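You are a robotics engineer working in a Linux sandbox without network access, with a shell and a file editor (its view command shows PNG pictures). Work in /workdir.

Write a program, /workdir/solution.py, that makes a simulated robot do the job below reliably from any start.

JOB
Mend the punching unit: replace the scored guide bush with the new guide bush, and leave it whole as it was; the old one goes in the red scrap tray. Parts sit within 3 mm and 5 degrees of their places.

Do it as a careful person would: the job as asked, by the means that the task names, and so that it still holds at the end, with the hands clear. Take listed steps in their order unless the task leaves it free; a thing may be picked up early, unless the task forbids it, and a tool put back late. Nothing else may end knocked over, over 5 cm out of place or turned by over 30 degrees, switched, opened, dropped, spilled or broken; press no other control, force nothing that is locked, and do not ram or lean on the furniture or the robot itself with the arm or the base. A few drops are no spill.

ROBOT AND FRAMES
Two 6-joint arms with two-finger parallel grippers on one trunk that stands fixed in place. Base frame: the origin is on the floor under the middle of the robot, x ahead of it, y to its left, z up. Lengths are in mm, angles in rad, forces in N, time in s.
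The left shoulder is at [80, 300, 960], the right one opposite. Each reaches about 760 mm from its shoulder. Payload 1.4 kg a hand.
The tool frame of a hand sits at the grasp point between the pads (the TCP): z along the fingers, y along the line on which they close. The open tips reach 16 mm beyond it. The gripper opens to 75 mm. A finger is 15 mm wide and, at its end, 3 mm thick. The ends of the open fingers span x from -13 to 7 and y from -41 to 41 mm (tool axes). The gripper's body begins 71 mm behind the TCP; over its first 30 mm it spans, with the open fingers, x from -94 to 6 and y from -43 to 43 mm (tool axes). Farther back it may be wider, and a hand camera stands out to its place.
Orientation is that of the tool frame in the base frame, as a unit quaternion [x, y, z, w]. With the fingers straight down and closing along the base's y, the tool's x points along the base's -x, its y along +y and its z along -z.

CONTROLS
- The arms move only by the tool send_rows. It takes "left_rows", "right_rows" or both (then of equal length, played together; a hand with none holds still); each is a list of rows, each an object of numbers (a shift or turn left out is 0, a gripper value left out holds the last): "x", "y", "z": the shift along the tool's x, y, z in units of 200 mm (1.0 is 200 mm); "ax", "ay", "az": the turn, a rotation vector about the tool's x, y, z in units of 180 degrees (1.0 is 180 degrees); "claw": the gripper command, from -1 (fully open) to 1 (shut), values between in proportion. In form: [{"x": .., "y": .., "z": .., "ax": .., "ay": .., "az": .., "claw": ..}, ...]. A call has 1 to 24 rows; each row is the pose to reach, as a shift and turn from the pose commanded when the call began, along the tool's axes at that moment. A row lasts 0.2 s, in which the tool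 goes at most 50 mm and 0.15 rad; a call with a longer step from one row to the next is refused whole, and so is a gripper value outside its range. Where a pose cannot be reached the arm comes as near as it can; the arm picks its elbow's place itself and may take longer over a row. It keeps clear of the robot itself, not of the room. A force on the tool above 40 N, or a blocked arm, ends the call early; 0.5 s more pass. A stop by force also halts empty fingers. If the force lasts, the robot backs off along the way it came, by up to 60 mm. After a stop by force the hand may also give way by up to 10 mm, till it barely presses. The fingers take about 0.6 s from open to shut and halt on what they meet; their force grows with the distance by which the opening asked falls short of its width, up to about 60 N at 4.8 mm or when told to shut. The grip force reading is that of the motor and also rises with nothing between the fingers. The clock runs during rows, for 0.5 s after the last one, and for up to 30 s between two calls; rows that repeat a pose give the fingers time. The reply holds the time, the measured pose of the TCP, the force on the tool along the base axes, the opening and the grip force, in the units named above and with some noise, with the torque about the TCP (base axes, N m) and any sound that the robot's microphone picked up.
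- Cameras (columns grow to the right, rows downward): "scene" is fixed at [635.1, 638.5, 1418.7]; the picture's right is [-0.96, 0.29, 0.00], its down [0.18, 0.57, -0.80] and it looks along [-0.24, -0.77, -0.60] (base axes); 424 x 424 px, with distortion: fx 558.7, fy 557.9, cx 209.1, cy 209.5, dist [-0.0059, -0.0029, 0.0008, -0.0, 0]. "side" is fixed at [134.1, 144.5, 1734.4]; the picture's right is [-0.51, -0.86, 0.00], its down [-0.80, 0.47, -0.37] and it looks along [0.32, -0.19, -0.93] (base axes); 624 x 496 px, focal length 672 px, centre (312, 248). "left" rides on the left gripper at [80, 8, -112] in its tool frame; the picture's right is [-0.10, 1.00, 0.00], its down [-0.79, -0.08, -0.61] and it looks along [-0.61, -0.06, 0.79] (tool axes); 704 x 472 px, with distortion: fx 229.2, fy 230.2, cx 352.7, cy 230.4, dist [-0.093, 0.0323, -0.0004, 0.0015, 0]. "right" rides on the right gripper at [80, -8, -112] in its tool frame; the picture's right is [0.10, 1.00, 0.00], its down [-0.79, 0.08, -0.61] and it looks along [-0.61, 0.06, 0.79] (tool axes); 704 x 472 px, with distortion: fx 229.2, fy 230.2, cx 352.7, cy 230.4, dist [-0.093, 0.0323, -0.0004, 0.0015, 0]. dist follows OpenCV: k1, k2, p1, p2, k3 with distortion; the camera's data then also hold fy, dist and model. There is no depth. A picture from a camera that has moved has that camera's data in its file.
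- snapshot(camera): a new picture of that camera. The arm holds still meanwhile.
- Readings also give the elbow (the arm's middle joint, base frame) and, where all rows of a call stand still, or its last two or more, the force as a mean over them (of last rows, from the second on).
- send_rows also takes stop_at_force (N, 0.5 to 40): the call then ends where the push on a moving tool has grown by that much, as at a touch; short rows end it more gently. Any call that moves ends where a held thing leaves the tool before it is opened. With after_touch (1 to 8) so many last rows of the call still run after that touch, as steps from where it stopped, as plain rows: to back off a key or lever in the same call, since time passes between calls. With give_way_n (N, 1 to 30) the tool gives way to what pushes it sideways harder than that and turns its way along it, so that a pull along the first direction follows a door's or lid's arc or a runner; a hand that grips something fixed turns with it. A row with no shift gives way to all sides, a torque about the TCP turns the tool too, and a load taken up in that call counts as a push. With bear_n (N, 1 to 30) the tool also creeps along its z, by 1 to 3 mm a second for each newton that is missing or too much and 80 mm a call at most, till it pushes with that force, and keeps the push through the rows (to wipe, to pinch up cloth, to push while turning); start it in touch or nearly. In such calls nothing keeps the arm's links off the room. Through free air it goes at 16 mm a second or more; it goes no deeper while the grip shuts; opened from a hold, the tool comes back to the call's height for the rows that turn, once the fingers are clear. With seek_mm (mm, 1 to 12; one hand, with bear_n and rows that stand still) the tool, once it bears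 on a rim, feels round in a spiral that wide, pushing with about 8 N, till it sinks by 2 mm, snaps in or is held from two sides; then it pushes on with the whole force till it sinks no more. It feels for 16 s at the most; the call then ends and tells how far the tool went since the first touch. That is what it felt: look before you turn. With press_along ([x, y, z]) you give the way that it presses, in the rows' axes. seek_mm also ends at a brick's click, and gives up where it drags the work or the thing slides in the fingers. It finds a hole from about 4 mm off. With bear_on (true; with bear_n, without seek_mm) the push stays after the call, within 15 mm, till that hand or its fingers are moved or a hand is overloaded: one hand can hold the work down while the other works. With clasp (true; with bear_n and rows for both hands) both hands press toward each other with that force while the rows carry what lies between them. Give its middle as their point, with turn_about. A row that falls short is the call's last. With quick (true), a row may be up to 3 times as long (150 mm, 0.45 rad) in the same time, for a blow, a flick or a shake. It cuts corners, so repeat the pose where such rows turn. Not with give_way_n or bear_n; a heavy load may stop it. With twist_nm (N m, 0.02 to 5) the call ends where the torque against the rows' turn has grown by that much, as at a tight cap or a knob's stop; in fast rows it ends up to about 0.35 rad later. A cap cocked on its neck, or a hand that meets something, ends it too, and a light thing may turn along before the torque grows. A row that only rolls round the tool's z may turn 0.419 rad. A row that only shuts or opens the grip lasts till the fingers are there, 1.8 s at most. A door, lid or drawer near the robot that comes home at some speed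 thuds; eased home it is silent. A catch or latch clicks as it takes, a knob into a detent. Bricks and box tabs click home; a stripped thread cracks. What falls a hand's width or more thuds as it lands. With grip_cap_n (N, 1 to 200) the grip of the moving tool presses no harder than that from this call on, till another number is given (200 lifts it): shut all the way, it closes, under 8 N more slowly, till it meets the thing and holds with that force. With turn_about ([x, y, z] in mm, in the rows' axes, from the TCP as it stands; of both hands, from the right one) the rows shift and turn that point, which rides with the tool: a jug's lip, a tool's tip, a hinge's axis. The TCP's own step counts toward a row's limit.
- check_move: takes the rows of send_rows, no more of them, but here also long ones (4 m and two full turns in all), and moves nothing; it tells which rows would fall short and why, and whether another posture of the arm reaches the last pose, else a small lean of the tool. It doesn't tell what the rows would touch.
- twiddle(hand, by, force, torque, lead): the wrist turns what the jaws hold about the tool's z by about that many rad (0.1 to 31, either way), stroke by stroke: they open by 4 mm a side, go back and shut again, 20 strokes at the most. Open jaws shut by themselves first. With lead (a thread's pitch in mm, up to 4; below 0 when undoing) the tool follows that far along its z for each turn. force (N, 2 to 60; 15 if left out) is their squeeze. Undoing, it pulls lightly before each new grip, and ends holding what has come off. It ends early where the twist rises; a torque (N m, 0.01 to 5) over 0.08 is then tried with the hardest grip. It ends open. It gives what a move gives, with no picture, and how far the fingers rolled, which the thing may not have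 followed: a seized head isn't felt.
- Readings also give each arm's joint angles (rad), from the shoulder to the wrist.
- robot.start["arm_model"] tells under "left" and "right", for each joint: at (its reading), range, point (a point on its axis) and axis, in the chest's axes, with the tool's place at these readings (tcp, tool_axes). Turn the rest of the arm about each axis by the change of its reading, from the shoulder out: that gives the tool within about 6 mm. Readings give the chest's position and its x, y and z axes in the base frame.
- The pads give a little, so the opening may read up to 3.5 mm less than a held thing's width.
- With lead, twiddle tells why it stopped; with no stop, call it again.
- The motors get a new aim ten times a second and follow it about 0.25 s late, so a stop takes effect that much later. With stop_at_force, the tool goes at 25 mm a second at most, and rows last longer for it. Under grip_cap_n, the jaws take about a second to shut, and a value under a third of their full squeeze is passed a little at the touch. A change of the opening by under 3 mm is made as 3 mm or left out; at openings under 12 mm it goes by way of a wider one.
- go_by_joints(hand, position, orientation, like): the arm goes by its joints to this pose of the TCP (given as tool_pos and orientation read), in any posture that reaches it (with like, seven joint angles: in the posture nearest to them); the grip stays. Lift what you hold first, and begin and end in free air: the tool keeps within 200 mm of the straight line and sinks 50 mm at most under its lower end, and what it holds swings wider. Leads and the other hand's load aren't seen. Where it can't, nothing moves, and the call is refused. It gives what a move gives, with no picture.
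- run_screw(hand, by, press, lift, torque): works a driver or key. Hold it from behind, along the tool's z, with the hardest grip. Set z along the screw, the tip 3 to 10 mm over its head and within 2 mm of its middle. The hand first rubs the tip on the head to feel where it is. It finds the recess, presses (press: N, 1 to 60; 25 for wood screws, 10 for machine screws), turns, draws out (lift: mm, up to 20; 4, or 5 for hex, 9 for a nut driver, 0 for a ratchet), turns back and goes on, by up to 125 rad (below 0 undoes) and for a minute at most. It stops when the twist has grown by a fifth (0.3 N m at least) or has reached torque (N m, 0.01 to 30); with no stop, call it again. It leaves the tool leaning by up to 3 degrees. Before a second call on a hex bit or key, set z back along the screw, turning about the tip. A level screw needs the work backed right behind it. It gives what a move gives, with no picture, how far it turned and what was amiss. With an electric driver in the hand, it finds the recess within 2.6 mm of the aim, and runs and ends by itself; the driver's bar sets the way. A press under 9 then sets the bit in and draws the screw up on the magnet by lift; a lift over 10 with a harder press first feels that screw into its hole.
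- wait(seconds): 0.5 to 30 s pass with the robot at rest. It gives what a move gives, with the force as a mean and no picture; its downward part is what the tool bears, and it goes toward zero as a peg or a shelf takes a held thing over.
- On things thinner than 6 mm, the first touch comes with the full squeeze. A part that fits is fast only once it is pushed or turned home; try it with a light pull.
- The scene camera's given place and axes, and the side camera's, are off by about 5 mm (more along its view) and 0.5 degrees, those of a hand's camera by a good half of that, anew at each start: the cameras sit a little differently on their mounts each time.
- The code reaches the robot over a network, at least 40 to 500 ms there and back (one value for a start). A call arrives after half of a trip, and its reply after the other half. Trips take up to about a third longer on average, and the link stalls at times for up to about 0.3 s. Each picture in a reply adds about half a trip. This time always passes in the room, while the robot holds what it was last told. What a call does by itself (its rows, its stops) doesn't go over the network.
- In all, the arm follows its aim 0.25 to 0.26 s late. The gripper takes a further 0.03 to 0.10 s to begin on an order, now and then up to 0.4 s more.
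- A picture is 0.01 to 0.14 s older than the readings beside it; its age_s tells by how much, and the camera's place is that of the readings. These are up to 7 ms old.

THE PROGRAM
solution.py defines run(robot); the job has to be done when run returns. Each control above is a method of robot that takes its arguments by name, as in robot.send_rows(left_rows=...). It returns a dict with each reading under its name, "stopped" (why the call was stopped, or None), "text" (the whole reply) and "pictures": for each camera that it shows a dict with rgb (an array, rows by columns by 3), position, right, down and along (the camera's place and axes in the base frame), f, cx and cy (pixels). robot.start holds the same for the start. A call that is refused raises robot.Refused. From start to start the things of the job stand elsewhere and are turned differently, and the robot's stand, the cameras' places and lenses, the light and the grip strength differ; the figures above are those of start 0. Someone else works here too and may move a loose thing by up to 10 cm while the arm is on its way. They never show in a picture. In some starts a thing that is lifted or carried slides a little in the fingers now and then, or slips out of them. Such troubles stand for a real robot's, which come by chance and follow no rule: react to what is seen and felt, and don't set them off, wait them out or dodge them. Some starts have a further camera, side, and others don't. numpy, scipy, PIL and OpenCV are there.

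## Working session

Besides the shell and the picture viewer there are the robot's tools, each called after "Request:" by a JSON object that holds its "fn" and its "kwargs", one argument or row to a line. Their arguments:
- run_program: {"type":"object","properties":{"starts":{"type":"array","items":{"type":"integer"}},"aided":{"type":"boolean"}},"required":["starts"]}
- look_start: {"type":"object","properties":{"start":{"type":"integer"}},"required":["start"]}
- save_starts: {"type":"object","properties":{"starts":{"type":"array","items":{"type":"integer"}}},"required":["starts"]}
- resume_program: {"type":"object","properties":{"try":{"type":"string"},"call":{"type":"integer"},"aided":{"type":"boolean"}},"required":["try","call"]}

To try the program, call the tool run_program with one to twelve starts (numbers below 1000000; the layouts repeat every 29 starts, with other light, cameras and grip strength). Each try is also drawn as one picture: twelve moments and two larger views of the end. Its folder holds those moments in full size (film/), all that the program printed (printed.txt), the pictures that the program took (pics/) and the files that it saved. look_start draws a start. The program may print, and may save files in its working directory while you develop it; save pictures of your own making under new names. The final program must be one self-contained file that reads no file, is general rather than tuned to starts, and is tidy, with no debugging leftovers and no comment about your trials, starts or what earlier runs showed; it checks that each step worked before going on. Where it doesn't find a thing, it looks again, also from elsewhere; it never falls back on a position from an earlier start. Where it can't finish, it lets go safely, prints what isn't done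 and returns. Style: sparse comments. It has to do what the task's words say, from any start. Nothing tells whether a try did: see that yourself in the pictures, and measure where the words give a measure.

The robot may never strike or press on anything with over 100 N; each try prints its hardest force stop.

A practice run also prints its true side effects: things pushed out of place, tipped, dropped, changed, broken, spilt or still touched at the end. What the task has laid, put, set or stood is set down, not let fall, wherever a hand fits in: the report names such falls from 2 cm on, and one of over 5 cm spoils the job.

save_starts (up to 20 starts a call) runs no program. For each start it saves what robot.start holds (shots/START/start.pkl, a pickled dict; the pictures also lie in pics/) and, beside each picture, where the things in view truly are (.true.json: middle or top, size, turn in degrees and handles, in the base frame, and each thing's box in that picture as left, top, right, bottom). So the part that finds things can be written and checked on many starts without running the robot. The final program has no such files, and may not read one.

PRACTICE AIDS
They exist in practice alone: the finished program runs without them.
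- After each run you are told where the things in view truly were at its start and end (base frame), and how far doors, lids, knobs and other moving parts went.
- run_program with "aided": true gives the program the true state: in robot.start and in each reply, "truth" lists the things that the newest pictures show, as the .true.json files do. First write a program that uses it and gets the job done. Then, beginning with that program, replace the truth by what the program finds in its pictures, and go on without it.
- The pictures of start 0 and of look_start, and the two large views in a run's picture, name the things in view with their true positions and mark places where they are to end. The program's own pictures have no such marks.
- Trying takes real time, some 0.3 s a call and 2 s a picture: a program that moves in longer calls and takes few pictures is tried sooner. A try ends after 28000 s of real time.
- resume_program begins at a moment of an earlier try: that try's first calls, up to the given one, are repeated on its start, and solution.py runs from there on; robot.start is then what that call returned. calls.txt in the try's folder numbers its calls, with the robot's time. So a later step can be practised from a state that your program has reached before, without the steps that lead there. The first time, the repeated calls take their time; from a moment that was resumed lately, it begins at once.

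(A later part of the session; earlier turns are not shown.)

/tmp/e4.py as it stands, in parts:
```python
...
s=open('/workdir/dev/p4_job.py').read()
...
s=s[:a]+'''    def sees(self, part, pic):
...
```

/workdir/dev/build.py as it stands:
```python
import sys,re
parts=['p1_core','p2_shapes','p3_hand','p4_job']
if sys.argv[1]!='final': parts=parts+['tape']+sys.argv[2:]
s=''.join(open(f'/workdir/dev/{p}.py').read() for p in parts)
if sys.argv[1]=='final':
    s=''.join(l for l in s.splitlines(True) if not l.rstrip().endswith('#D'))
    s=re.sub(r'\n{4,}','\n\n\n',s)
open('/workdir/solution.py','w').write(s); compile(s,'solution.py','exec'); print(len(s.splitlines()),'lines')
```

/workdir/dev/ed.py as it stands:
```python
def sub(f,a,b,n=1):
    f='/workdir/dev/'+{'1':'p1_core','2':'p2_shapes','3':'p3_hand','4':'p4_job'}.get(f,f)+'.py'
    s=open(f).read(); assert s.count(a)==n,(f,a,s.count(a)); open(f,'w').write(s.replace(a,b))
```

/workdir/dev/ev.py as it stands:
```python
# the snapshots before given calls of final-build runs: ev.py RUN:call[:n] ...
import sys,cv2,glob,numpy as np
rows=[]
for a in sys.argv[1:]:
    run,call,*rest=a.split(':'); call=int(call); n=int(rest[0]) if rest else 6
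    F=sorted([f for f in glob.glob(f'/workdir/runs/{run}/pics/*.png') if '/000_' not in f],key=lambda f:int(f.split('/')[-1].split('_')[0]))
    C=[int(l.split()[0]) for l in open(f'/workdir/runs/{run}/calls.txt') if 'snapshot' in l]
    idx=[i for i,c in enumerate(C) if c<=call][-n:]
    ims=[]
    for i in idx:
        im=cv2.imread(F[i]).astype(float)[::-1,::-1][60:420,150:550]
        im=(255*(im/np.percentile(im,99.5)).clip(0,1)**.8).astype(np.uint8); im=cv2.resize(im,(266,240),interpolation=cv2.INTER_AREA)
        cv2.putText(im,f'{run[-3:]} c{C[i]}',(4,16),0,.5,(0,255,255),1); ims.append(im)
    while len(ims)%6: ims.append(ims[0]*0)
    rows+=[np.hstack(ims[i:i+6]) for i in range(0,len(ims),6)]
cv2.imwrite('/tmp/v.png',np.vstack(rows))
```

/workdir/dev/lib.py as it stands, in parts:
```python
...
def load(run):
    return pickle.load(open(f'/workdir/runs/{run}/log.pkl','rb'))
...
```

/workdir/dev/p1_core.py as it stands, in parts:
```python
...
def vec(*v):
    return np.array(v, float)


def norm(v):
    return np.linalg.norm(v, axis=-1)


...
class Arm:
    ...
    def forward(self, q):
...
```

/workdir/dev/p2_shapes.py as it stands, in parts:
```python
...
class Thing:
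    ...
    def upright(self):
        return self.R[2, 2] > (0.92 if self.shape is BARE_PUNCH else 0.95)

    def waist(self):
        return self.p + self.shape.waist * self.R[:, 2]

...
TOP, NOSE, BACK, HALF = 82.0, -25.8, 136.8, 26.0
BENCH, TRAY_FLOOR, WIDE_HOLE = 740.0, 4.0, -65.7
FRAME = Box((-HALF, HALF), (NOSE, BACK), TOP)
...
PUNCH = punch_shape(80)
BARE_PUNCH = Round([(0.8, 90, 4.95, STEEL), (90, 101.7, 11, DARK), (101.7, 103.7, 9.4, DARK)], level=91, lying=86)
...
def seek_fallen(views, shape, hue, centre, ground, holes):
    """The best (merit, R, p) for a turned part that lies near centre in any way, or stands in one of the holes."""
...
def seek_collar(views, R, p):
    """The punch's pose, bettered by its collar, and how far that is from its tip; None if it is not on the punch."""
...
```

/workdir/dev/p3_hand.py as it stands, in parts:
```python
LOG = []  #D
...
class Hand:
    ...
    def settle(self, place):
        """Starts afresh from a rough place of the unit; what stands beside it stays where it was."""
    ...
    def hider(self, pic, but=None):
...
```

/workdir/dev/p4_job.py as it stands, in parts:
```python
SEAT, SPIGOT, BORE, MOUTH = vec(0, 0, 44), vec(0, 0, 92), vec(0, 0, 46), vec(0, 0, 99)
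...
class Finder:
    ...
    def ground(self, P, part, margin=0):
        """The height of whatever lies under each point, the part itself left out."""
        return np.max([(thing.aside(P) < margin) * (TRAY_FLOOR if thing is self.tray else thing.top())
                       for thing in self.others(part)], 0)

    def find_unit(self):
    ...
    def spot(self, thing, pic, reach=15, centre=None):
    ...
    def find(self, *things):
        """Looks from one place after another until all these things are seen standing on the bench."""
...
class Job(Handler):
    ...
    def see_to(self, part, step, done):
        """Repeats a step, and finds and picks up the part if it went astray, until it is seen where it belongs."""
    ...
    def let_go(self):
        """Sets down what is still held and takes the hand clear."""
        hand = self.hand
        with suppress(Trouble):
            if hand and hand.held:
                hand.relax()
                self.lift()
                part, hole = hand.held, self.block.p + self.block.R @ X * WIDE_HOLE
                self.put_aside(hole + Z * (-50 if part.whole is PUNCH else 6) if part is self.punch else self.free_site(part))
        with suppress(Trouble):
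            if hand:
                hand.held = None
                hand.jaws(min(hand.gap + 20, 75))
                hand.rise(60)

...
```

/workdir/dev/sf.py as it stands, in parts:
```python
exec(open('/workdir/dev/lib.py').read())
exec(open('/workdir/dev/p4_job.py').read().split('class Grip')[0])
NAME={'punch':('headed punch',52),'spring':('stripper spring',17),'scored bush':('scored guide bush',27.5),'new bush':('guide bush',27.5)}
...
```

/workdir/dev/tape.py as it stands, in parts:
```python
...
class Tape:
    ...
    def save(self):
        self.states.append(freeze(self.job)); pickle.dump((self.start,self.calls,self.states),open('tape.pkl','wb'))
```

```bash
cd /workdir && python3 dev/ev.py 063_start170:31 063_start170:106 063_start170:146 063_start170:229 063_start170:257 && cp /tmp/v.png /tmp/v1.png && python3 dev/ev.py 063_start175:133 063_start177:138 063_start177:175 063_start179:147 063_start179:182; sed -n 150,200p dev/p4_job.py
```

```text
        else:
            there = self.spot(part, pic, 6)
        if not there:
            raise Astray(f"the {part.name} has not stayed in its place")

    def views(self, target, part):
        for swing, short in ((0, 40), (-55, 40), (55, 40), (25, 110), (-25, 110), (-85, 70), (85, 70)):
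            with suppress(Missed):
                pic = self.view(target, short, 190, swing)
                if pic.placed:
                    yield pic, self.hand.hider(pic, part)

    def search(self, part, shape):
        """(R, p, views) for a part that fell or was moved, however it lies. Each area is looked at from three sides."""
        holes, most, place = part.home + np.arange(0, 56, 2)[:, None] * Z, 1.18, None
        for target in [part.waist() * (1, 1, 0)] + AREAS:
            views = list(islice(self.views(target, part), 3)) if most < 1.4 else []
            if views:
                merit, R, p = seek_fallen(views, shape, part.hue, target, lambda P: self.ground(P, part, -2), holes)
                if part is self.punch and seek_collar(views, R, p)[2]:
                    merit += 0.2
                if merit > most:
                    most, place = merit, (R, p, views)
        if place is None:
            raise Trouble(f"the {part.name} was not found again")
        return place

    def recover(self, part):
        if part is self.punch:
            self.recover_punch()
            LOG.append(('found', part.name, part.p - (85 - 5) * Z * (part.shape.waist == 5), part.R[:, 2], part.shape.waist))  #D
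            return
        R, p, views = self.search(part, part.whole)
        if part is self.spring:
            # Its ends look alike; what topples points away from where it stood.
            away = unit((p + 17 * R[:, 2] - part.waist()) * (1, 1, 0))
            if R[:, 2] @ (part.R[:, 2] + away / 2 + 2 * abs(R[2, 2]) * Z) < 0:
                R, p = R @ rot(X * np.pi), p + SPRING.high * R[:, 2]
        if R[2, 2] > 0.99:
            pic, R, level = views[-1][0], I3, self.ground(p, part, -2)
            if norm(p - part.home) < 3:
                p = part.home
            elif norm(p[:2]) > 10 and abs(p[2] - level) < 9:
                p = pic.on_level(pic.project(p), level)[0]
        part.R, part.p = R, p
        LOG.append(('found', part.name, p, R[:, 2], part.shape.waist))  #D

    def recover_punch(self):
        punch, collar = self.punch, self.collar
        last, collar.p = punch.p if collar.p is None else collar.p, None
        R, p, views = self.search(punch, BARE_PUNCH)
```

View /tmp/v1.png

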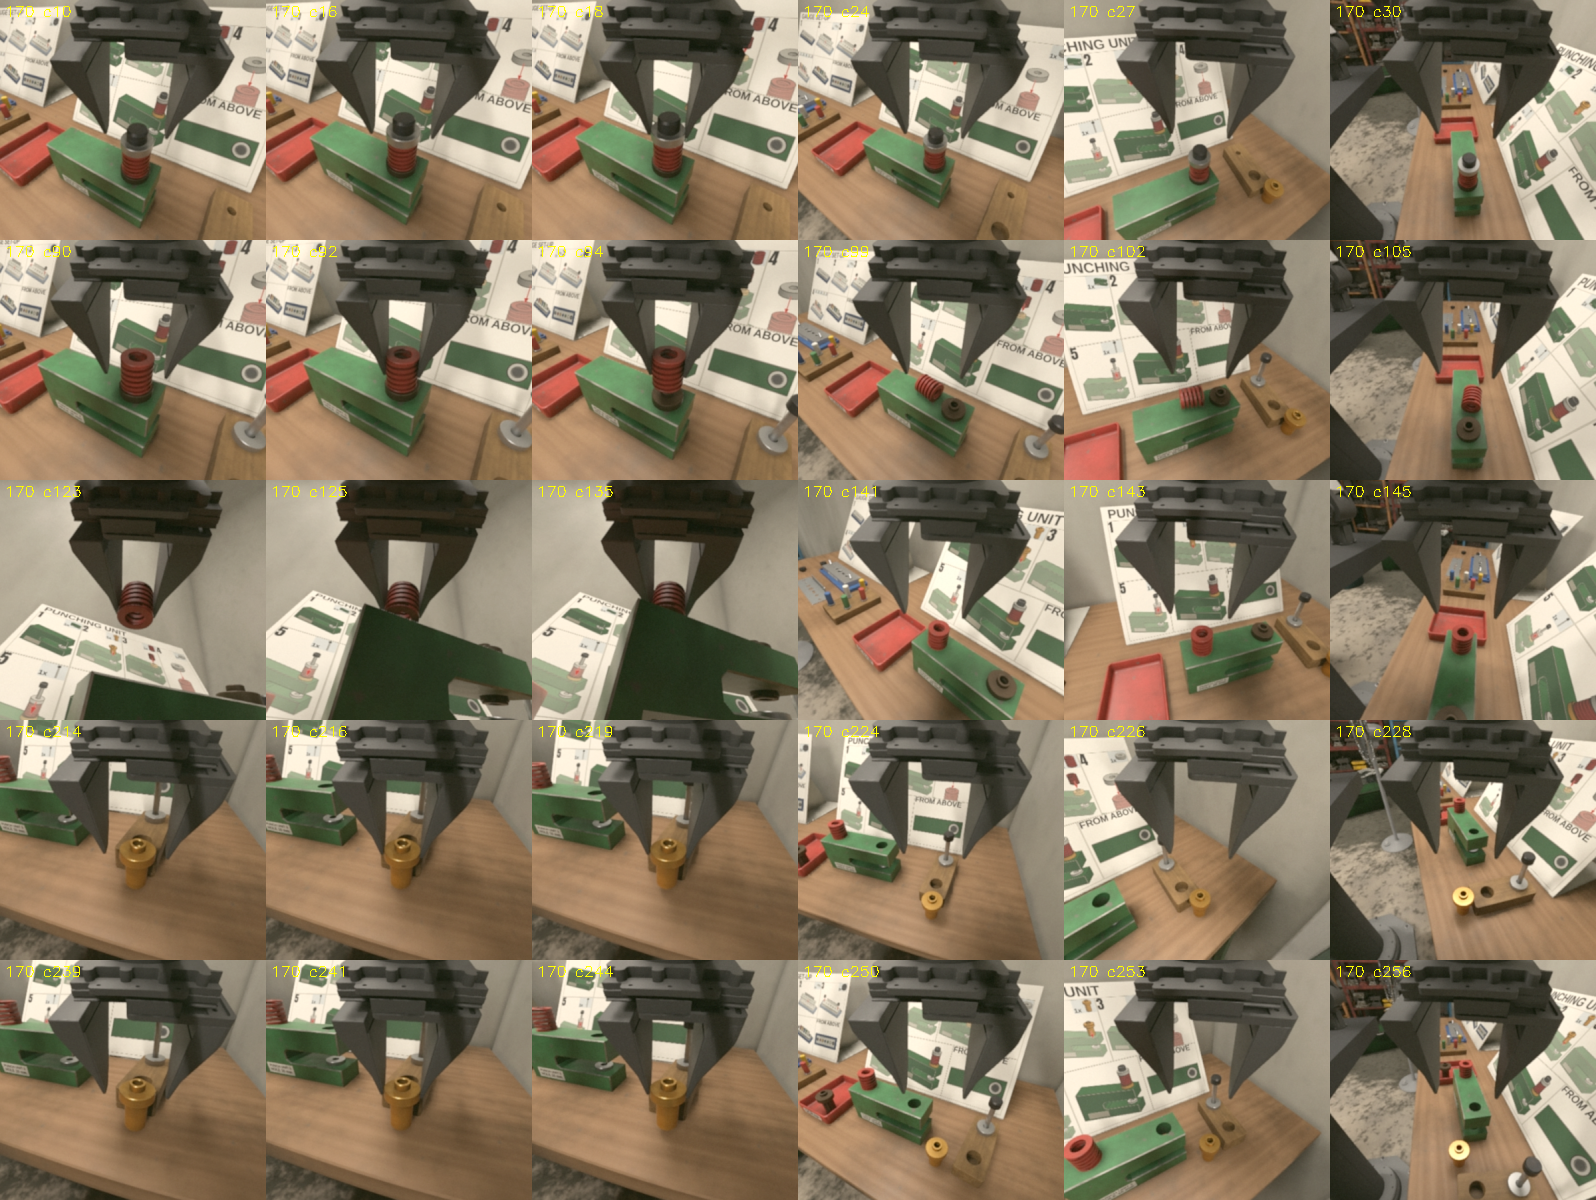

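View /tmp/v.png

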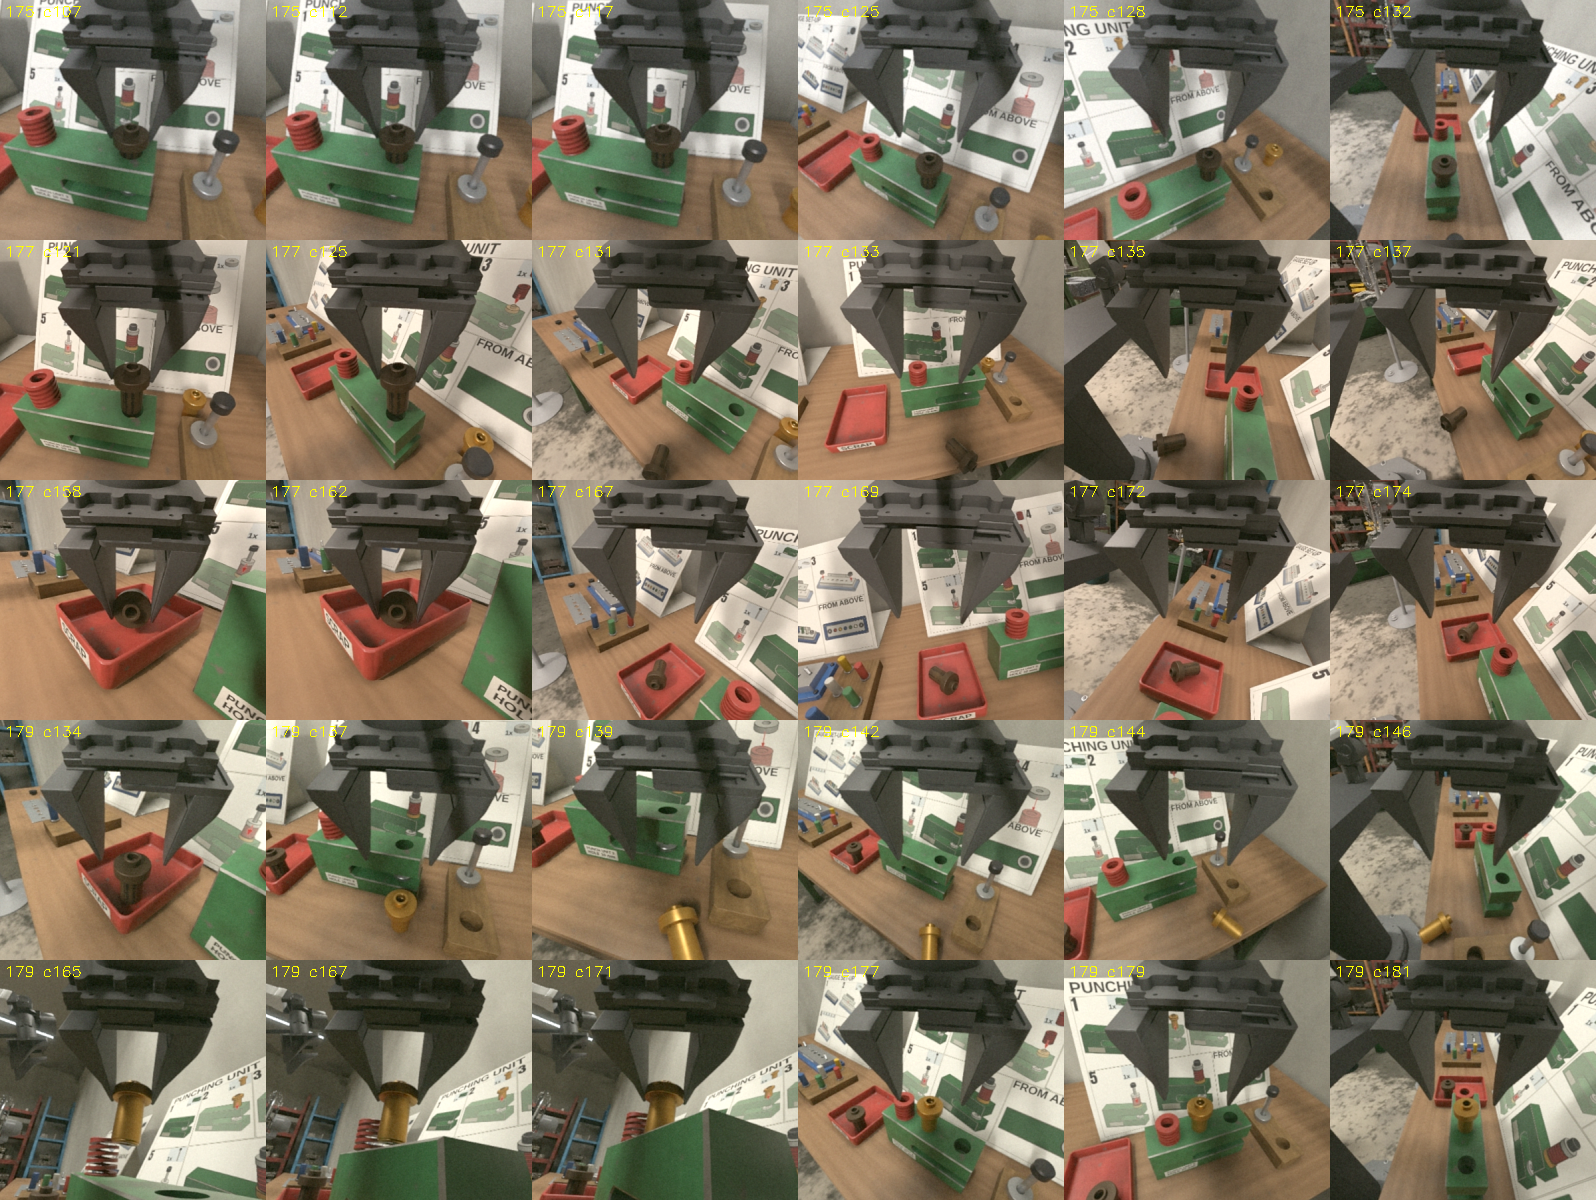

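```bash
cd /workdir && cat > dev/fo.py <<'E'
# offline replay of a final-build run's pictures through the dev code
import sys,pickle,json,glob,time
exec(''.join(open(f'/workdir/dev/{p}.py').read() for p in ('p1_core','p2_shapes','p3_hand','p4_job')))
np.set_printoptions(precision=1,suppress=True,linewidth=200)
class Fake:
    def __init__(s,run):
        s.start=pickle.load(open(f'/workdir/shots/{run.split("start")[1]}/start.pkl','rb'))
        F=sorted([f for f in glob.glob(f'/workdir/runs/{run}/pics/*.png') if '/000_' not in f],key=lambda f:int(f.split('/')[-1].split('_')[0]))
        C=[int(l.split()[0]) for l in open(f'/workdir/runs/{run}/calls.txt') if 'snapshot' in l]
        s.F=dict(zip(C,F))
    def snapshot(s,camera):
        f=s.F[s.call]; d=json.load(open(f[:-3]+'json')); d['rgb']=cv2.imread(f)[...,::-1]
        return dict(pictures={camera:d})
def begin(run,side=1,place=(-np.pi/2+np.pi/2,483,-122,740)):
    r=Fake(run); job=Job(r); job.hand=job.hands[side]; job.hand.settle(vec(*place)); return r,job
def look(r,job,call,gap=75):
    r.call=call; job.hand.gap=gap; return job.hand.look()
E
cat > /tmp/t1.py <<'E'
exec(open('/workdir/dev/fo.py').read())
for run,calls in (('063_start175',(280,282,284)),('063_start179',(379,381,383))):
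    r,job=begin(run); pic=look(r,job,6); print(pic.placed,[job.spot(t,pic,320,vec(0,120 if t is job.tray else -40,0)) for t in (job.block,job.tray)],job.block.p)
    job.old.p=None; job.new.p=SEAT; job.punch.p=job.block.p-20*Z
    views=[]
    for c in calls:
        pic=look(r,job,c); views.append((pic,job.hand.hider(pic,job.punch))); print(c,pic.placed,end=' ')
    part=job.punch; target=part.p*(1,1,0)
    for name,holes in (('old',part.home+np.arange(0,56,2)[:,None]*Z),('new',np.vstack([part.home+np.arange(0,56,2)[:,None]*Z,job.block.p+6*Z]))):
        pic.log['notes'].clear(); t=time.time()
        m,R,p=seek_fallen(views,BARE_PUNCH,part.hue,target,lambda P:job.ground(P,part,-2),holes)
        print('\n',name,round(m,2),p,np.degrees(np.arccos(R[2,2])).round(),seek_collar(views,R,p)[1:],round(time.time()-t))
        for n in sorted([n for n in pic.log['notes'] if n[0]=='any'],key=lambda n:-n[2]-n[3])[:4]: print('   ',n)
        print('   ',pic.log['notes'][-1])
E
python3 /tmp/t1.py
```

```text
True [True, True] [ 14.8 -91.5  -0. ]
280 True 282 True 284 True 
 old 1.49 [ 29.5 -91.    4.4] 10.0 (array([ 20.1, -88.9,   3.3]), 19) 23
    ('any', 10, 0.87, 0.63, array([ 20.4, -92.7,  55.4]), 0)
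    ('any', 21, 0.44, 0.39, array([  9.2, -89.5,  87. ]), 0)
    ('any', 21, 0.39, 0.42, array([  9.4, -88.5,  81.4]), 0)
    ('any', 34, 0.33, 0.43, array([ 20.4, -89.6,  87. ]), 0)
    ('collar', np.float64(0.71), np.int64(19), np.int64(144))

 new 1.55 [ 11.1 -94.7   4.7] 1.0 (array([ 12.7, -91.9,   4.8]), 23) 28
    ('any', 1, 0.83, 0.72, array([ 11.3, -95.2,  56.6]), 0)
    ('any', 10, 0.87, 0.63, array([ 20.4, -92.7,  55.4]), 0)
    ('any', 21, 0.44, 0.39, array([  9.2, -89.5,  87. ]), 0)
    ('any', 21, 0.39, 0.42, array([  9.4, -88.5,  81.4]), 0)
    ('collar', np.float64(0.9), np.int64(23), np.int64(16))
True [True, True] [ 15.2 -91.1  -0. ]
379 True 381 True 383 False 
 old 1.54 [ 21.  -82.3   6. ] 6.0 (array([ 17.7, -88.7,   5.4]), 20) 23
    ('any', 6, 0.86, 0.68, array([ 18.9, -87.8,  57.5]), 0)
    ('any', 24, 0.46, 0.46, array([  8.8, -83.1,  77.1]), 0)
    ('any', 20, 0.46, 0.45, array([  7.2, -89.4,  79.3]), 0)
    ('any', 17, 0.5, 0.38, array([  7. , -99.4,  79.1]), 0)
    ('collar', np.float64(0.83), np.int64(20), np.int64(78))

 new 1.78 [ 17.4 -91.5   5.4] 1.0 (array([ 16. , -91.4,   5.4]), 21) 27
    ('any', 1, 0.98, 0.8, array([ 17.3, -92.1,  57.3]), 0)
    ('any', 6, 0.86, 0.68, array([ 18.9, -87.8,  57.5]), 0)
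    ('any', 24, 0.46, 0.46, array([  8.8, -83.1,  77.1]), 0)
    ('any', 20, 0.46, 0.45, array([  7.2, -89.4,  79.3]), 0)
    ('collar', np.float64(0.9), np.int64(21), np.int64(4))
```

```bash
cd /workdir && cat > /tmp/t2.py <<'E'
exec(open('/workdir/dev/fo.py').read())
run,pre,calls=(('063_start175',(261,264,267,273),(280,282,284)),('063_start179',(350,353,356,361,363,369),(379,381,383)))[int(sys.argv[1])]
r,job=begin(run); pic=look(r,job,6); [job.spot(t,pic,320,vec(0,120 if t is job.tray else -40,0)) for t in (job.block,job.tray)]
job.old.p=None; job.new.p=SEAT; job.punch.p=job.block.p-20*Z
for c in r.F:
    if 6<c<30: look(r,job,c,57)
for c in pre: pic=look(r,job,c,57)
views=[]
for c in calls:
    pic=look(r,job,c); views.append((pic,job.hand.hider(pic,job.punch))); print(c,pic.placed,round(pic.log['share'],2),pic.log['count'],pic.t)
part=job.punch; rng=np.random.default_rng(0)
for k in range(3):
    job.block.p=vec(12.5,-92.5,0)+rng.normal(0,1,3)*(1,1,0); target=job.block.p+rng.normal(0,2,3)*(1,1,0)
    for name,holes in (('old',part.home+np.arange(0,56,2)[:,None]*Z),('new',np.vstack([part.home+np.arange(0,56,2)[:,None]*Z,job.block.p+6*Z]))):
        m,R,p=seek_fallen(views,BARE_PUNCH,part.hue,target,lambda P:job.ground(P,part,-2),holes)
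        print(name,round(m,2),p,np.degrees(np.arccos(R[2,2])).round(),seek_collar(views,R,p)[1:],flush=True)
E
(python3 /tmp/t2.py 0 > /tmp/o0 2>&1 &  python3 /tmp/t2.py 1 > /tmp/o1 2>&1; wait); cat /tmp/o0 /tmp/o1
```

```text
280 True 0.94 307 [-129.9 -128.8  278.8]
282 True 0.99 147 [-100.3    4.6  280.4]
284 True 0.72 79 [ -36.5 -248.1  281.2]
old 0.85 [  21.9 -102.7   37.1] 21.0 (array([ 15.1, -93.2,  33.4]), 1)
new 1.69 [ 11.1 -94.1   5. ] 1.0 (array([ 11.4, -91.2,   5.1]), 24)
old 0.86 [  21.8 -102.6   37.5] 21.0 (array([ 14.1, -93.8,  33.9]), 1)
new 1.69 [ 11.1 -94.1   5. ] 1.0 (array([ 11.3, -91.3,   5.1]), 24)
old 0.84 [  21.5 -103.2   34.6] 21.0 (array([ 14.6, -96.1,  31.4]), 1)
new 1.69 [ 11.1 -94.1   5. ] 1.0 (array([ 11.3, -91.3,   5.1]), 24)
379 True 0.9 295 [-123.4 -128.   278.1]
381 True 0.99 136 [-97.6  -0.6 282.4]
383 False 0.6 143 [ -34.9 -227.8  285.8]
old 1.42 [ 24.1 -76.    7.2] 11.0 (array([ 19.8, -87.3,   5.7]), 19)
new 1.78 [ 18.  -91.5   5.4] 1.0 (array([ 16.5, -91.4,   5.4]), 21)
old 0.92 [ 14.  -91.8  27.2] 12.0 (array([ 16.9, -90.6,  27.9]), 1)
new 1.77 [ 18.  -91.5   5.4] 1.0 (array([ 16.5, -91.5,   5.4]), 21)
old 1.51 [ 23.3 -78.    6.8] 9.0 (array([ 16.1, -86.5,   5.7]), 22)
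new 1.78 [ 18.  -91.4   5.4] 1.0 (array([ 16.5, -91.4,   5.4]), 21)
```

```bash
cd /workdir && python3 - <<'E'
exec(open('/workdir/dev/ed.py').read())
s=open('/workdir/dev/p4_job.py').read()
if 'HOLE_FLOOR' not in s:
    sub('4','''1.18, None
        for target in [part.waist()''','''1.18, None
        if part is self.punch:
            holes = np.vstack([holes, self.block.p + HOLE_FLOOR * Z])
        for target in [part.waist()''')
    sub('4','''(-50 if part.whole is PUNCH else 6)''','''(-50 if part.whole is PUNCH else HOLE_FLOOR)''')
    sub('2','BENCH, TRAY_FLOOR, WIDE_HOLE = 740.0, 4.0, -65.7','BENCH, TRAY_FLOOR, HOLE_FLOOR, WIDE_HOLE = 740.0, 4.0, 6.0, -65.7')
E
cat > dev/xl.py <<'E'


def spoil(self, kw, f):
    hand = self.job and self.job.hand; part = hand and hand.held
    if not part: Tape.origin = None; return
    if getattr(Tape, 'origin', None) is None: Tape.origin = hand.arm.forward(hand.aim)[0]
    if not FAR: return
    rows = next(iter(kw.values())); fine = f.f_locals['fine'][f.f_locals['i']:][:len(rows)]
    far = [k for k, q in enumerate(fine) if norm(hand.arm.forward(q)[0] - Tape.origin) > FAR[0]]
    if not far: return
    k = min(far[0], 16); print('drop at', FAR.pop(0)); rows[k]['claw'] = float(1 - (part.width + 9) / 37.5); del rows[k + 2:]
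    hand.aim = hand.goal = fine[len(rows) - 1]
    rows += [dict(rows[-1], claw=c) for c in (rows[k]['claw'], 1., 1., 1., 1.)]
Tape.spoil, FAR = spoil, []
def run(robot):
    rng = np.random.default_rng(int(robot.start['pictures']['scene']['rgb'].astype(int).sum()))
    robot = Tape(robot); job = Job(robot)
    try:
        job.find_unit(); job.find(job.new, job.block, job.tray)
        FAR.append(int(rng.uniform(35, 90)))
        job.see_to(job.punch, job.park_punch, job.is_parked)
        print('parked', job.punch.upright())
        if job.punch.upright(): FAR.extend([int(rng.uniform(15, 75)), int(rng.uniform(75, 110))])
        job.see_to(job.punch, job.refit_punch, is_home)
        print('OK')
    except Trouble as t:
        print('Trouble', t)
    finally:
        pickle.dump(LOG, open('log.pkl', 'wb')); robot.save()
E
python3 dev/build.py dev xl
```

```text
1868 lines
```

Request:
{"fn": "run_program", "kwargs": {
  "starts": [175,179,172,170,161,154],
  "aided": true
}}

```text
start 175: the program ran to its end; ended at 539 s after 209 calls; force stops 0; side effects: none; picture: runs/065_start175/film.png
truly, at the start (base frame, mm): guide bush middle [489.0, -293.0, 767.0], turned -157.0 degrees; stripper spring middle [483.0, -122.0, 849.0], turned -90.0 degrees; spring collar middle [483.0, -122.0, 871.0], turned -90.0 degrees; headed punch middle [483.0, -122.0, 838.0], turned -90.0 degrees; scored guide bush middle [483.0, -122.0, 811.0], turned -90.0 degrees; red scrap tray top [473.0, 100.0, 744.0], turned -90.0 degrees; blue plug gauge middle [425.0, 297.0, 773.0], turned -90.0 degrees; green plug gauge middle [449.0, 253.0, 773.0], turned -90.0 degrees; white plug gauge middle [473.0, 297.0, 773.0], turned -90.0 degrees; red plug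 gauge middle [497.0, 253.0, 773.0], turned -90.0 degrees; tool block middle [463.0, -215.0, 755.0], turned -90.0 degrees; gauge block middle [473.0, 275.0, 751.0], turned -90.0 degrees; yellow plug gauge middle [521.0, 297.0, 773.0], turned -90.0 degrees; stamped bracket middle [417.0, 470.0, 751.0], turned -90.0 degrees; punching unit frame middle [483.0, -66.0, 781.0], turned -90.0 degrees; scrap tray middle [473.0, 100.0, 754.0], turned -90.0 degrees
truly, at the end (base frame, mm): guide bush middle [489.0, -293.0, 767.0], turned -157.0 degrees; stripper spring middle [483.0, -123.0, 849.0], turned -90.0 degrees; spring collar middle [484.0, -123.0, 871.0], turned -104.0 degrees; headed punch middle [483.0, -122.0, 838.0], turned -102.0 degrees; scored guide bush middle [483.0, -122.0, 811.0], turned -90.0 degrees; red scrap tray top [473.0, 100.0, 744.0], turned -90.0 degrees; punching unit frame middle [483.0, -67.0, 781.0], turned -90.0 degrees; tool block middle [463.0, -215.0, 755.0], turned -90.0 degrees; leaflet middle [680.0, -69.0, 873.0], turned -86.0 degrees; scrap tray middle [473.0, 100.0, 754.0], turned -90.0 degrees; blue plug gauge middle [425.0, 297.0, 773.0], turned -90.0 degrees; green plug gauge middle [449.0, 253.0, 773.0], turned -90.0 degrees; white plug gauge middle [473.0, 297.0, 773.0], turned -90.0 degrees; red plug gauge middle [497.0, 253.0, 773.0], turned -90.0 degrees; gauge block middle [473.0, 275.0, 751.0], turned -90.0 degrees; yellow plug gauge middle [521.0, 297.0, 773.0], turned -90.0 degrees
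drop at 42
parked True
drop at 45
drop at 102
OK

start 179: the program ran to its end; ended at 365 s after 194 calls; force stops 0; side effects: none; picture: runs/065_start179/film.png
truly, at the start (base frame, mm): guide bush middle [421.0, -134.0, 767.0], turned 1.0 degrees; stripper spring middle [483.0, -122.0, 849.0], turned -90.0 degrees; spring collar middle [483.0, -122.0, 871.0], turned -90.0 degrees; headed punch middle [483.0, -122.0, 838.0], turned -90.0 degrees; scored guide bush middle [483.0, -122.0, 811.0], turned -90.0 degrees; red scrap tray top [473.0, 100.0, 744.0], turned -90.0 degrees; tool block middle [463.0, -215.0, 755.0], turned -90.0 degrees; punching unit frame middle [483.0, -66.0, 781.0], turned -90.0 degrees; scrap tray middle [473.0, 100.0, 754.0], turned -90.0 degrees; green plug gauge middle [449.0, 253.0, 773.0], turned -90.0 degrees; blue plug gauge middle [425.0, 297.0, 773.0], turned -90.0 degrees; red plug gauge middle [497.0, 253.0, 773.0], turned -90.0 degrees; white plug gauge middle [473.0, 297.0, 773.0], turned -90.0 degrees; gauge block middle [473.0, 275.0, 751.0], turned -90.0 degrees; yellow plug gauge middle [521.0, 297.0, 773.0], turned -90.0 degrees; leaflet middle [658.0, -99.0, 873.0], turned -89.0 degrees
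truly, at the end (base frame, mm): guide bush middle [421.0, -134.0, 767.0], turned 1.0 degrees; stripper spring middle [483.0, -122.0, 849.0], turned -90.0 degrees; spring collar middle [483.0, -122.0, 871.0], turned -46.0 degrees; headed punch middle [483.0, -122.0, 838.0], turned -56.0 degrees; scored guide bush middle [483.0, -122.0, 811.0], turned -90.0 degrees; red scrap tray top [473.0, 100.0, 744.0], turned -90.0 degrees; punching unit frame middle [483.0, -67.0, 781.0], turned -90.0 degrees; tool block middle [463.0, -215.0, 755.0], turned -90.0 degrees; leaflet middle [658.0, -99.0, 873.0], turned -89.0 degrees; scrap tray middle [473.0, 100.0, 754.0], turned -90.0 degrees; blue plug gauge middle [425.0, 297.0, 773.0], turned -90.0 degrees; green plug gauge middle [449.0, 253.0, 773.0], turned -90.0 degrees; white plug gauge middle [473.0, 297.0, 773.0], turned -90.0 degrees; red plug gauge middle [497.0, 253.0, 773.0], turned -90.0 degrees; gauge block middle [473.0, 275.0, 751.0], turned -90.0 degrees; yellow plug gauge middle [521.0, 297.0, 773.0], turned -90.0 degrees
drop at 58
parked True
drop at 30
drop at 95
OK

start 172: the program ran to its end; ended at 337 s after 76 calls; force stops 0; side effects: none; picture: runs/065_start172/film.png
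truly, at the start (base frame, mm): guide bush middle [527.0, 255.0, 767.0], turned -63.0 degrees; stripper spring middle [463.0, 220.0, 849.0], turned -45.0 degrees; spring collar middle [463.0, 220.0, 871.0], turned -45.0 degrees; headed punch middle [463.0, 220.0, 838.0], turned -45.0 degrees; scored guide bush middle [463.0, 220.0, 811.0], turned -45.0 degrees; red scrap tray top [299.0, 370.0, 744.0], turned -45.0 degrees; scrap tray middle [299.0, 370.0, 754.0], turned -45.0 degrees; green plug gauge middle [174.0, 461.0, 773.0], turned -45.0 degrees; door middle [228.0, -511.0, 999.0], turned to 0.0 degrees (shut 0.0, open 100.0); red plug gauge middle [208.0, 495.0, 773.0], turned -45.0 degrees; punching unit frame middle [424.0, 259.0, 781.0], turned -45.0 degrees; blue plug gauge middle [126.0, 475.0, 773.0], turned -45.0 degrees; white plug gauge middle [160.0, 509.0, 773.0], turned -45.0 degrees; gauge block middle [175.0, 494.0, 751.0], turned -45.0 degrees; yellow plug gauge middle [194.0, 543.0, 773.0], turned -45.0 degrees; tool block middle [515.0, 140.0, 755.0], turned -45.0 degrees
truly, at the end (base frame, mm): guide bush middle [527.0, 255.0, 767.0], turned -63.0 degrees; stripper spring middle [463.0, 220.0, 849.0], turned -45.0 degrees; spring collar middle [482.0, 163.0, 756.0], turned 70.0 degrees; headed punch middle [639.0, -5.0, 748.0], turned -173.0 degrees; scored guide bush middle [463.0, 220.0, 811.0], turned -45.0 degrees; red scrap tray top [299.0, 370.0, 744.0], turned -45.0 degrees; punching unit frame middle [424.0, 259.0, 781.0], turned -45.0 degrees; door middle [228.0, -511.0, 999.0], turned to 0.0 degrees (shut 0.0, open 100.0); leaflet middle [619.0, 355.0, 873.0], turned -45.0 degrees; tool block middle [515.0, 140.0, 755.0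], turned -45.0 degrees; scrap tray middle [299.0, 370.0, 754.0], turned -45.0 degrees; red plug gauge middle [208.0, 495.0, 773.0], turned -45.0 degrees; green plug gauge middle [174.0, 461.0, 773.0], turned -45.0 degrees; gauge block middle [175.0, 494.0, 751.0], turned -45.0 degrees; yellow plug gauge middle [194.0, 543.0, 773.0], turned -45.0 degrees; white plug gauge middle [160.0, 509.0, 773.0], turned -45.0 degrees
truly, parts that move: door turns from 0 (shut) to 100 (open) degrees: 0 at the start, 0 to 0 on the way, 0 at the end
drop at 74
Trouble the punch was not found again

start 170: the program ran to its end; ended at 577 s after 191 calls; force stops 0; side effects: none; picture: runs/065_start170/film.png
truly, at the start (base frame, mm): guide bush middle [417.0, -249.0, 767.0], turned 159.0 degrees; stripper spring middle [483.0, -122.0, 849.0], turned -90.0 degrees; spring collar middle [483.0, -122.0, 871.0], turned -90.0 degrees; headed punch middle [483.0, -122.0, 838.0], turned -90.0 degrees; scored guide bush middle [483.0, -122.0, 811.0], turned -90.0 degrees; red scrap tray top [473.0, 100.0, 744.0], turned -90.0 degrees; tool block middle [493.0, -249.0, 755.0], turned -96.0 degrees; scrap tray middle [473.0, 100.0, 754.0], turned -90.0 degrees; punching unit frame middle [483.0, -66.0, 781.0], turned -90.0 degrees; green plug gauge middle [449.0, 253.0, 773.0], turned -90.0 degrees; blue plug gauge middle [425.0, 297.0, 773.0], turned -90.0 degrees; red plug gauge middle [497.0, 253.0, 773.0], turned -90.0 degrees; white plug gauge middle [473.0, 297.0, 773.0], turned -90.0 degrees; gauge block middle [473.0, 275.0, 751.0], turned -90.0 degrees; yellow plug gauge middle [521.0, 297.0, 773.0], turned -90.0 degrees
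truly, at the end (base frame, mm): guide bush middle [417.0, -249.0, 767.0], turned 159.0 degrees; stripper spring middle [483.0, -122.0, 849.0], turned -90.0 degrees; spring collar middle [520.0, -188.0, 756.0], turned -23.0 degrees; headed punch middle [531.0, -166.0, 754.0], turned -28.0 degrees; scored guide bush middle [483.0, -122.0, 811.0], turned -90.0 degrees; red scrap tray top [473.0, 100.0, 744.0], turned -90.0 degrees; leaflet middle [691.0, -82.0, 873.0], turned -90.0 degrees; punching unit frame middle [483.0, -66.0, 781.0], turned -90.0 degrees; tool block middle [492.0, -248.0, 755.0], turned -95.0 degrees; scrap tray middle [473.0, 100.0, 754.0], turned -90.0 degrees; blue plug gauge middle [425.0, 297.0, 773.0], turned -90.0 degrees; green plug gauge middle [449.0, 253.0, 773.0], turned -90.0 degrees; white plug gauge middle [473.0, 297.0, 773.0], turned -90.0 degrees; red plug gauge middle [497.0, 253.0, 773.0], turned -90.0 degrees; gauge block middle [473.0, 275.0, 751.0], turned -90.0 degrees; yellow plug gauge middle [521.0, 297.0, 773.0], turned -90.0 degrees
drop at 37
parked True
drop at 16
drop at 109
Trouble the collar was not found again

start 161: the program ran to its end; ended at 472 s after 196 calls; force stops 0; side effects: none; picture: runs/065_start161/film.png
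truly, at the start (base frame, mm): guide bush middle [395.0, -313.0, 767.0], turned 91.0 degrees; stripper spring middle [483.0, -172.0, 849.0], turned -90.0 degrees; spring collar middle [483.0, -172.0, 871.0], turned -90.0 degrees; headed punch middle [483.0, -172.0, 838.0], turned -90.0 degrees; scored guide bush middle [483.0, -172.0, 811.0], turned -90.0 degrees; red scrap tray top [473.0, 50.0, 744.0], turned -90.0 degrees; blue plug gauge middle [425.0, 247.0, 773.0], turned -90.0 degrees; green plug gauge middle [449.0, 203.0, 773.0], turned -90.0 degrees; white plug gauge middle [473.0, 247.0, 773.0], turned -90.0 degrees; red plug gauge middle [497.0, 203.0, 773.0], turned -90.0 degrees; stamped bracket middle [417.0, 420.0, 751.0], turned -90.0 degrees; gauge block middle [473.0, 225.0, 751.0], turned -90.0 degrees; yellow plug gauge middle [521.0, 247.0, 773.0], turned -90.0 degrees; tool block middle [471.0, -293.0, 755.0], turned -94.0 degrees; punching unit frame middle [483.0, -116.0, 781.0], turned -90.0 degrees; scrap tray middle [473.0, 50.0, 754.0], turned -90.0 degrees
truly, at the end (base frame, mm): guide bush middle [395.0, -313.0, 767.0], turned 91.0 degrees; stripper spring middle [483.0, -172.0, 849.0], turned -90.0 degrees; spring collar middle [483.0, -171.0, 871.0], turned -43.0 degrees; headed punch middle [483.0, -172.0, 838.0], turned -35.0 degrees; scored guide bush middle [483.0, -172.0, 811.0], turned -90.0 degrees; red scrap tray top [473.0, 50.0, 744.0], turned -90.0 degrees; punching unit frame middle [483.0, -116.0, 781.0], turned -90.0 degrees; tool block middle [471.0, -293.0, 755.0], turned -93.0 degrees; leaflet middle [687.0, -91.0, 873.0], turned -92.0 degrees; scrap tray middle [473.0, 50.0, 754.0], turned -90.0 degrees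; blue plug gauge middle [425.0, 247.0, 773.0], turned -90.0 degrees; green plug gauge middle [449.0, 203.0, 773.0], turned -90.0 degrees; white plug gauge middle [473.0, 247.0, 773.0], turned -90.0 degrees; stamped bracket middle [417.0, 420.0, 751.0], turned -90.0 degrees; red plug gauge middle [497.0, 203.0, 773.0], turned -90.0 degrees; gauge block middle [473.0, 225.0, 751.0], turned -90.0 degrees
drop at 69
parked True
drop at 59
drop at 81
OK

start 154: the program ran to its end; ended at 394 s after 188 calls; force stops 0; side effects: none; picture: runs/065_start154/film.png
truly, at the start (base frame, mm): guide bush middle [325.0, -394.0, 767.0], turned -119.0 degrees; stripper spring middle [362.0, -463.0, 849.0], turned -135.0 degrees; spring collar middle [362.0, -463.0, 871.0], turned -135.0 degrees; headed punch middle [362.0, -463.0, 838.0], turned -135.0 degrees; scored guide bush middle [362.0, -463.0, 811.0], turned -135.0 degrees; red scrap tray top [511.0, -299.0, 744.0], turned -135.0 degrees; tool block middle [282.0, -515.0, 755.0], turned -135.0 degrees; punching unit frame middle [401.0, -424.0, 781.0], turned -135.0 degrees; leaflet middle [526.0, -549.0, 873.0], turned -135.0 degrees
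truly, at the end (base frame, mm): guide bush middle [325.0, -394.0, 767.0], turned -119.0 degrees; stripper spring middle [361.0, -463.0, 849.0], turned -135.0 degrees; spring collar middle [361.0, -463.0, 871.0], turned -131.0 degrees; headed punch middle [362.0, -463.0, 838.0], turned -121.0 degrees; scored guide bush middle [362.0, -463.0, 811.0], turned -135.0 degrees; red scrap tray top [511.0, -299.0, 744.0], turned -135.0 degrees; punching unit frame middle [401.0, -424.0, 781.0], turned -135.0 degrees; tool block middle [282.0, -514.0, 755.0], turned -134.0 degrees; leaflet middle [526.0, -549.0, 873.0], turned -135.0 degrees; scrap tray middle [511.0, -299.0, 754.0], turned -135.0 degrees; red plug gauge middle [636.0, -208.0, 773.0], turned -135.0 degrees; green plug gauge middle [603.0, -174.0, 773.0], turned -135.0 degrees; gauge block middle [635.0, -175.0, 751.0], turned -135.0 degrees; white plug gauge middle [651.0, -160.0, 773.0], turned -135.0 degrees; yellow plug gauge middle [685.0, -193.0, 773.0], turned -135.0 degrees; blue plug gauge middle [617.0, -126.0, 773.0], turned -135.0 degrees
drop at 58
parked True
drop at 19
drop at 81
OK
```

```bash
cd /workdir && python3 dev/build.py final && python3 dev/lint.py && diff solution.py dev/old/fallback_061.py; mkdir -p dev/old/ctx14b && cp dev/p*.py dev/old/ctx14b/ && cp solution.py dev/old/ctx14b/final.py
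```

```text
1760 lines
unused def run
longest [149, 140, 139, 139, 138, 138, 137, 136, 135, 133] over120 38 comments 20
442c442
< BENCH, TRAY_FLOOR, HOLE_FLOOR, WIDE_HOLE = 740.0, 4.0, 6.0, -65.7
---
> BENCH, TRAY_FLOOR, WIDE_HOLE = 740.0, 4.0, -65.7
1169,1170d1168
<         if part is self.punch:
<             holes = np.vstack([holes, self.block.p + HOLE_FLOOR * Z])
1729c1727
<                 self.put_aside(hole + Z * (-50 if part.whole is PUNCH else HOLE_FLOOR) if part is self.punch else self.free_site(part))
---
>                 self.put_aside(hole + Z * (-50 if part.whole is PUNCH else 6) if part is self.punch else self.free_site(part))
```

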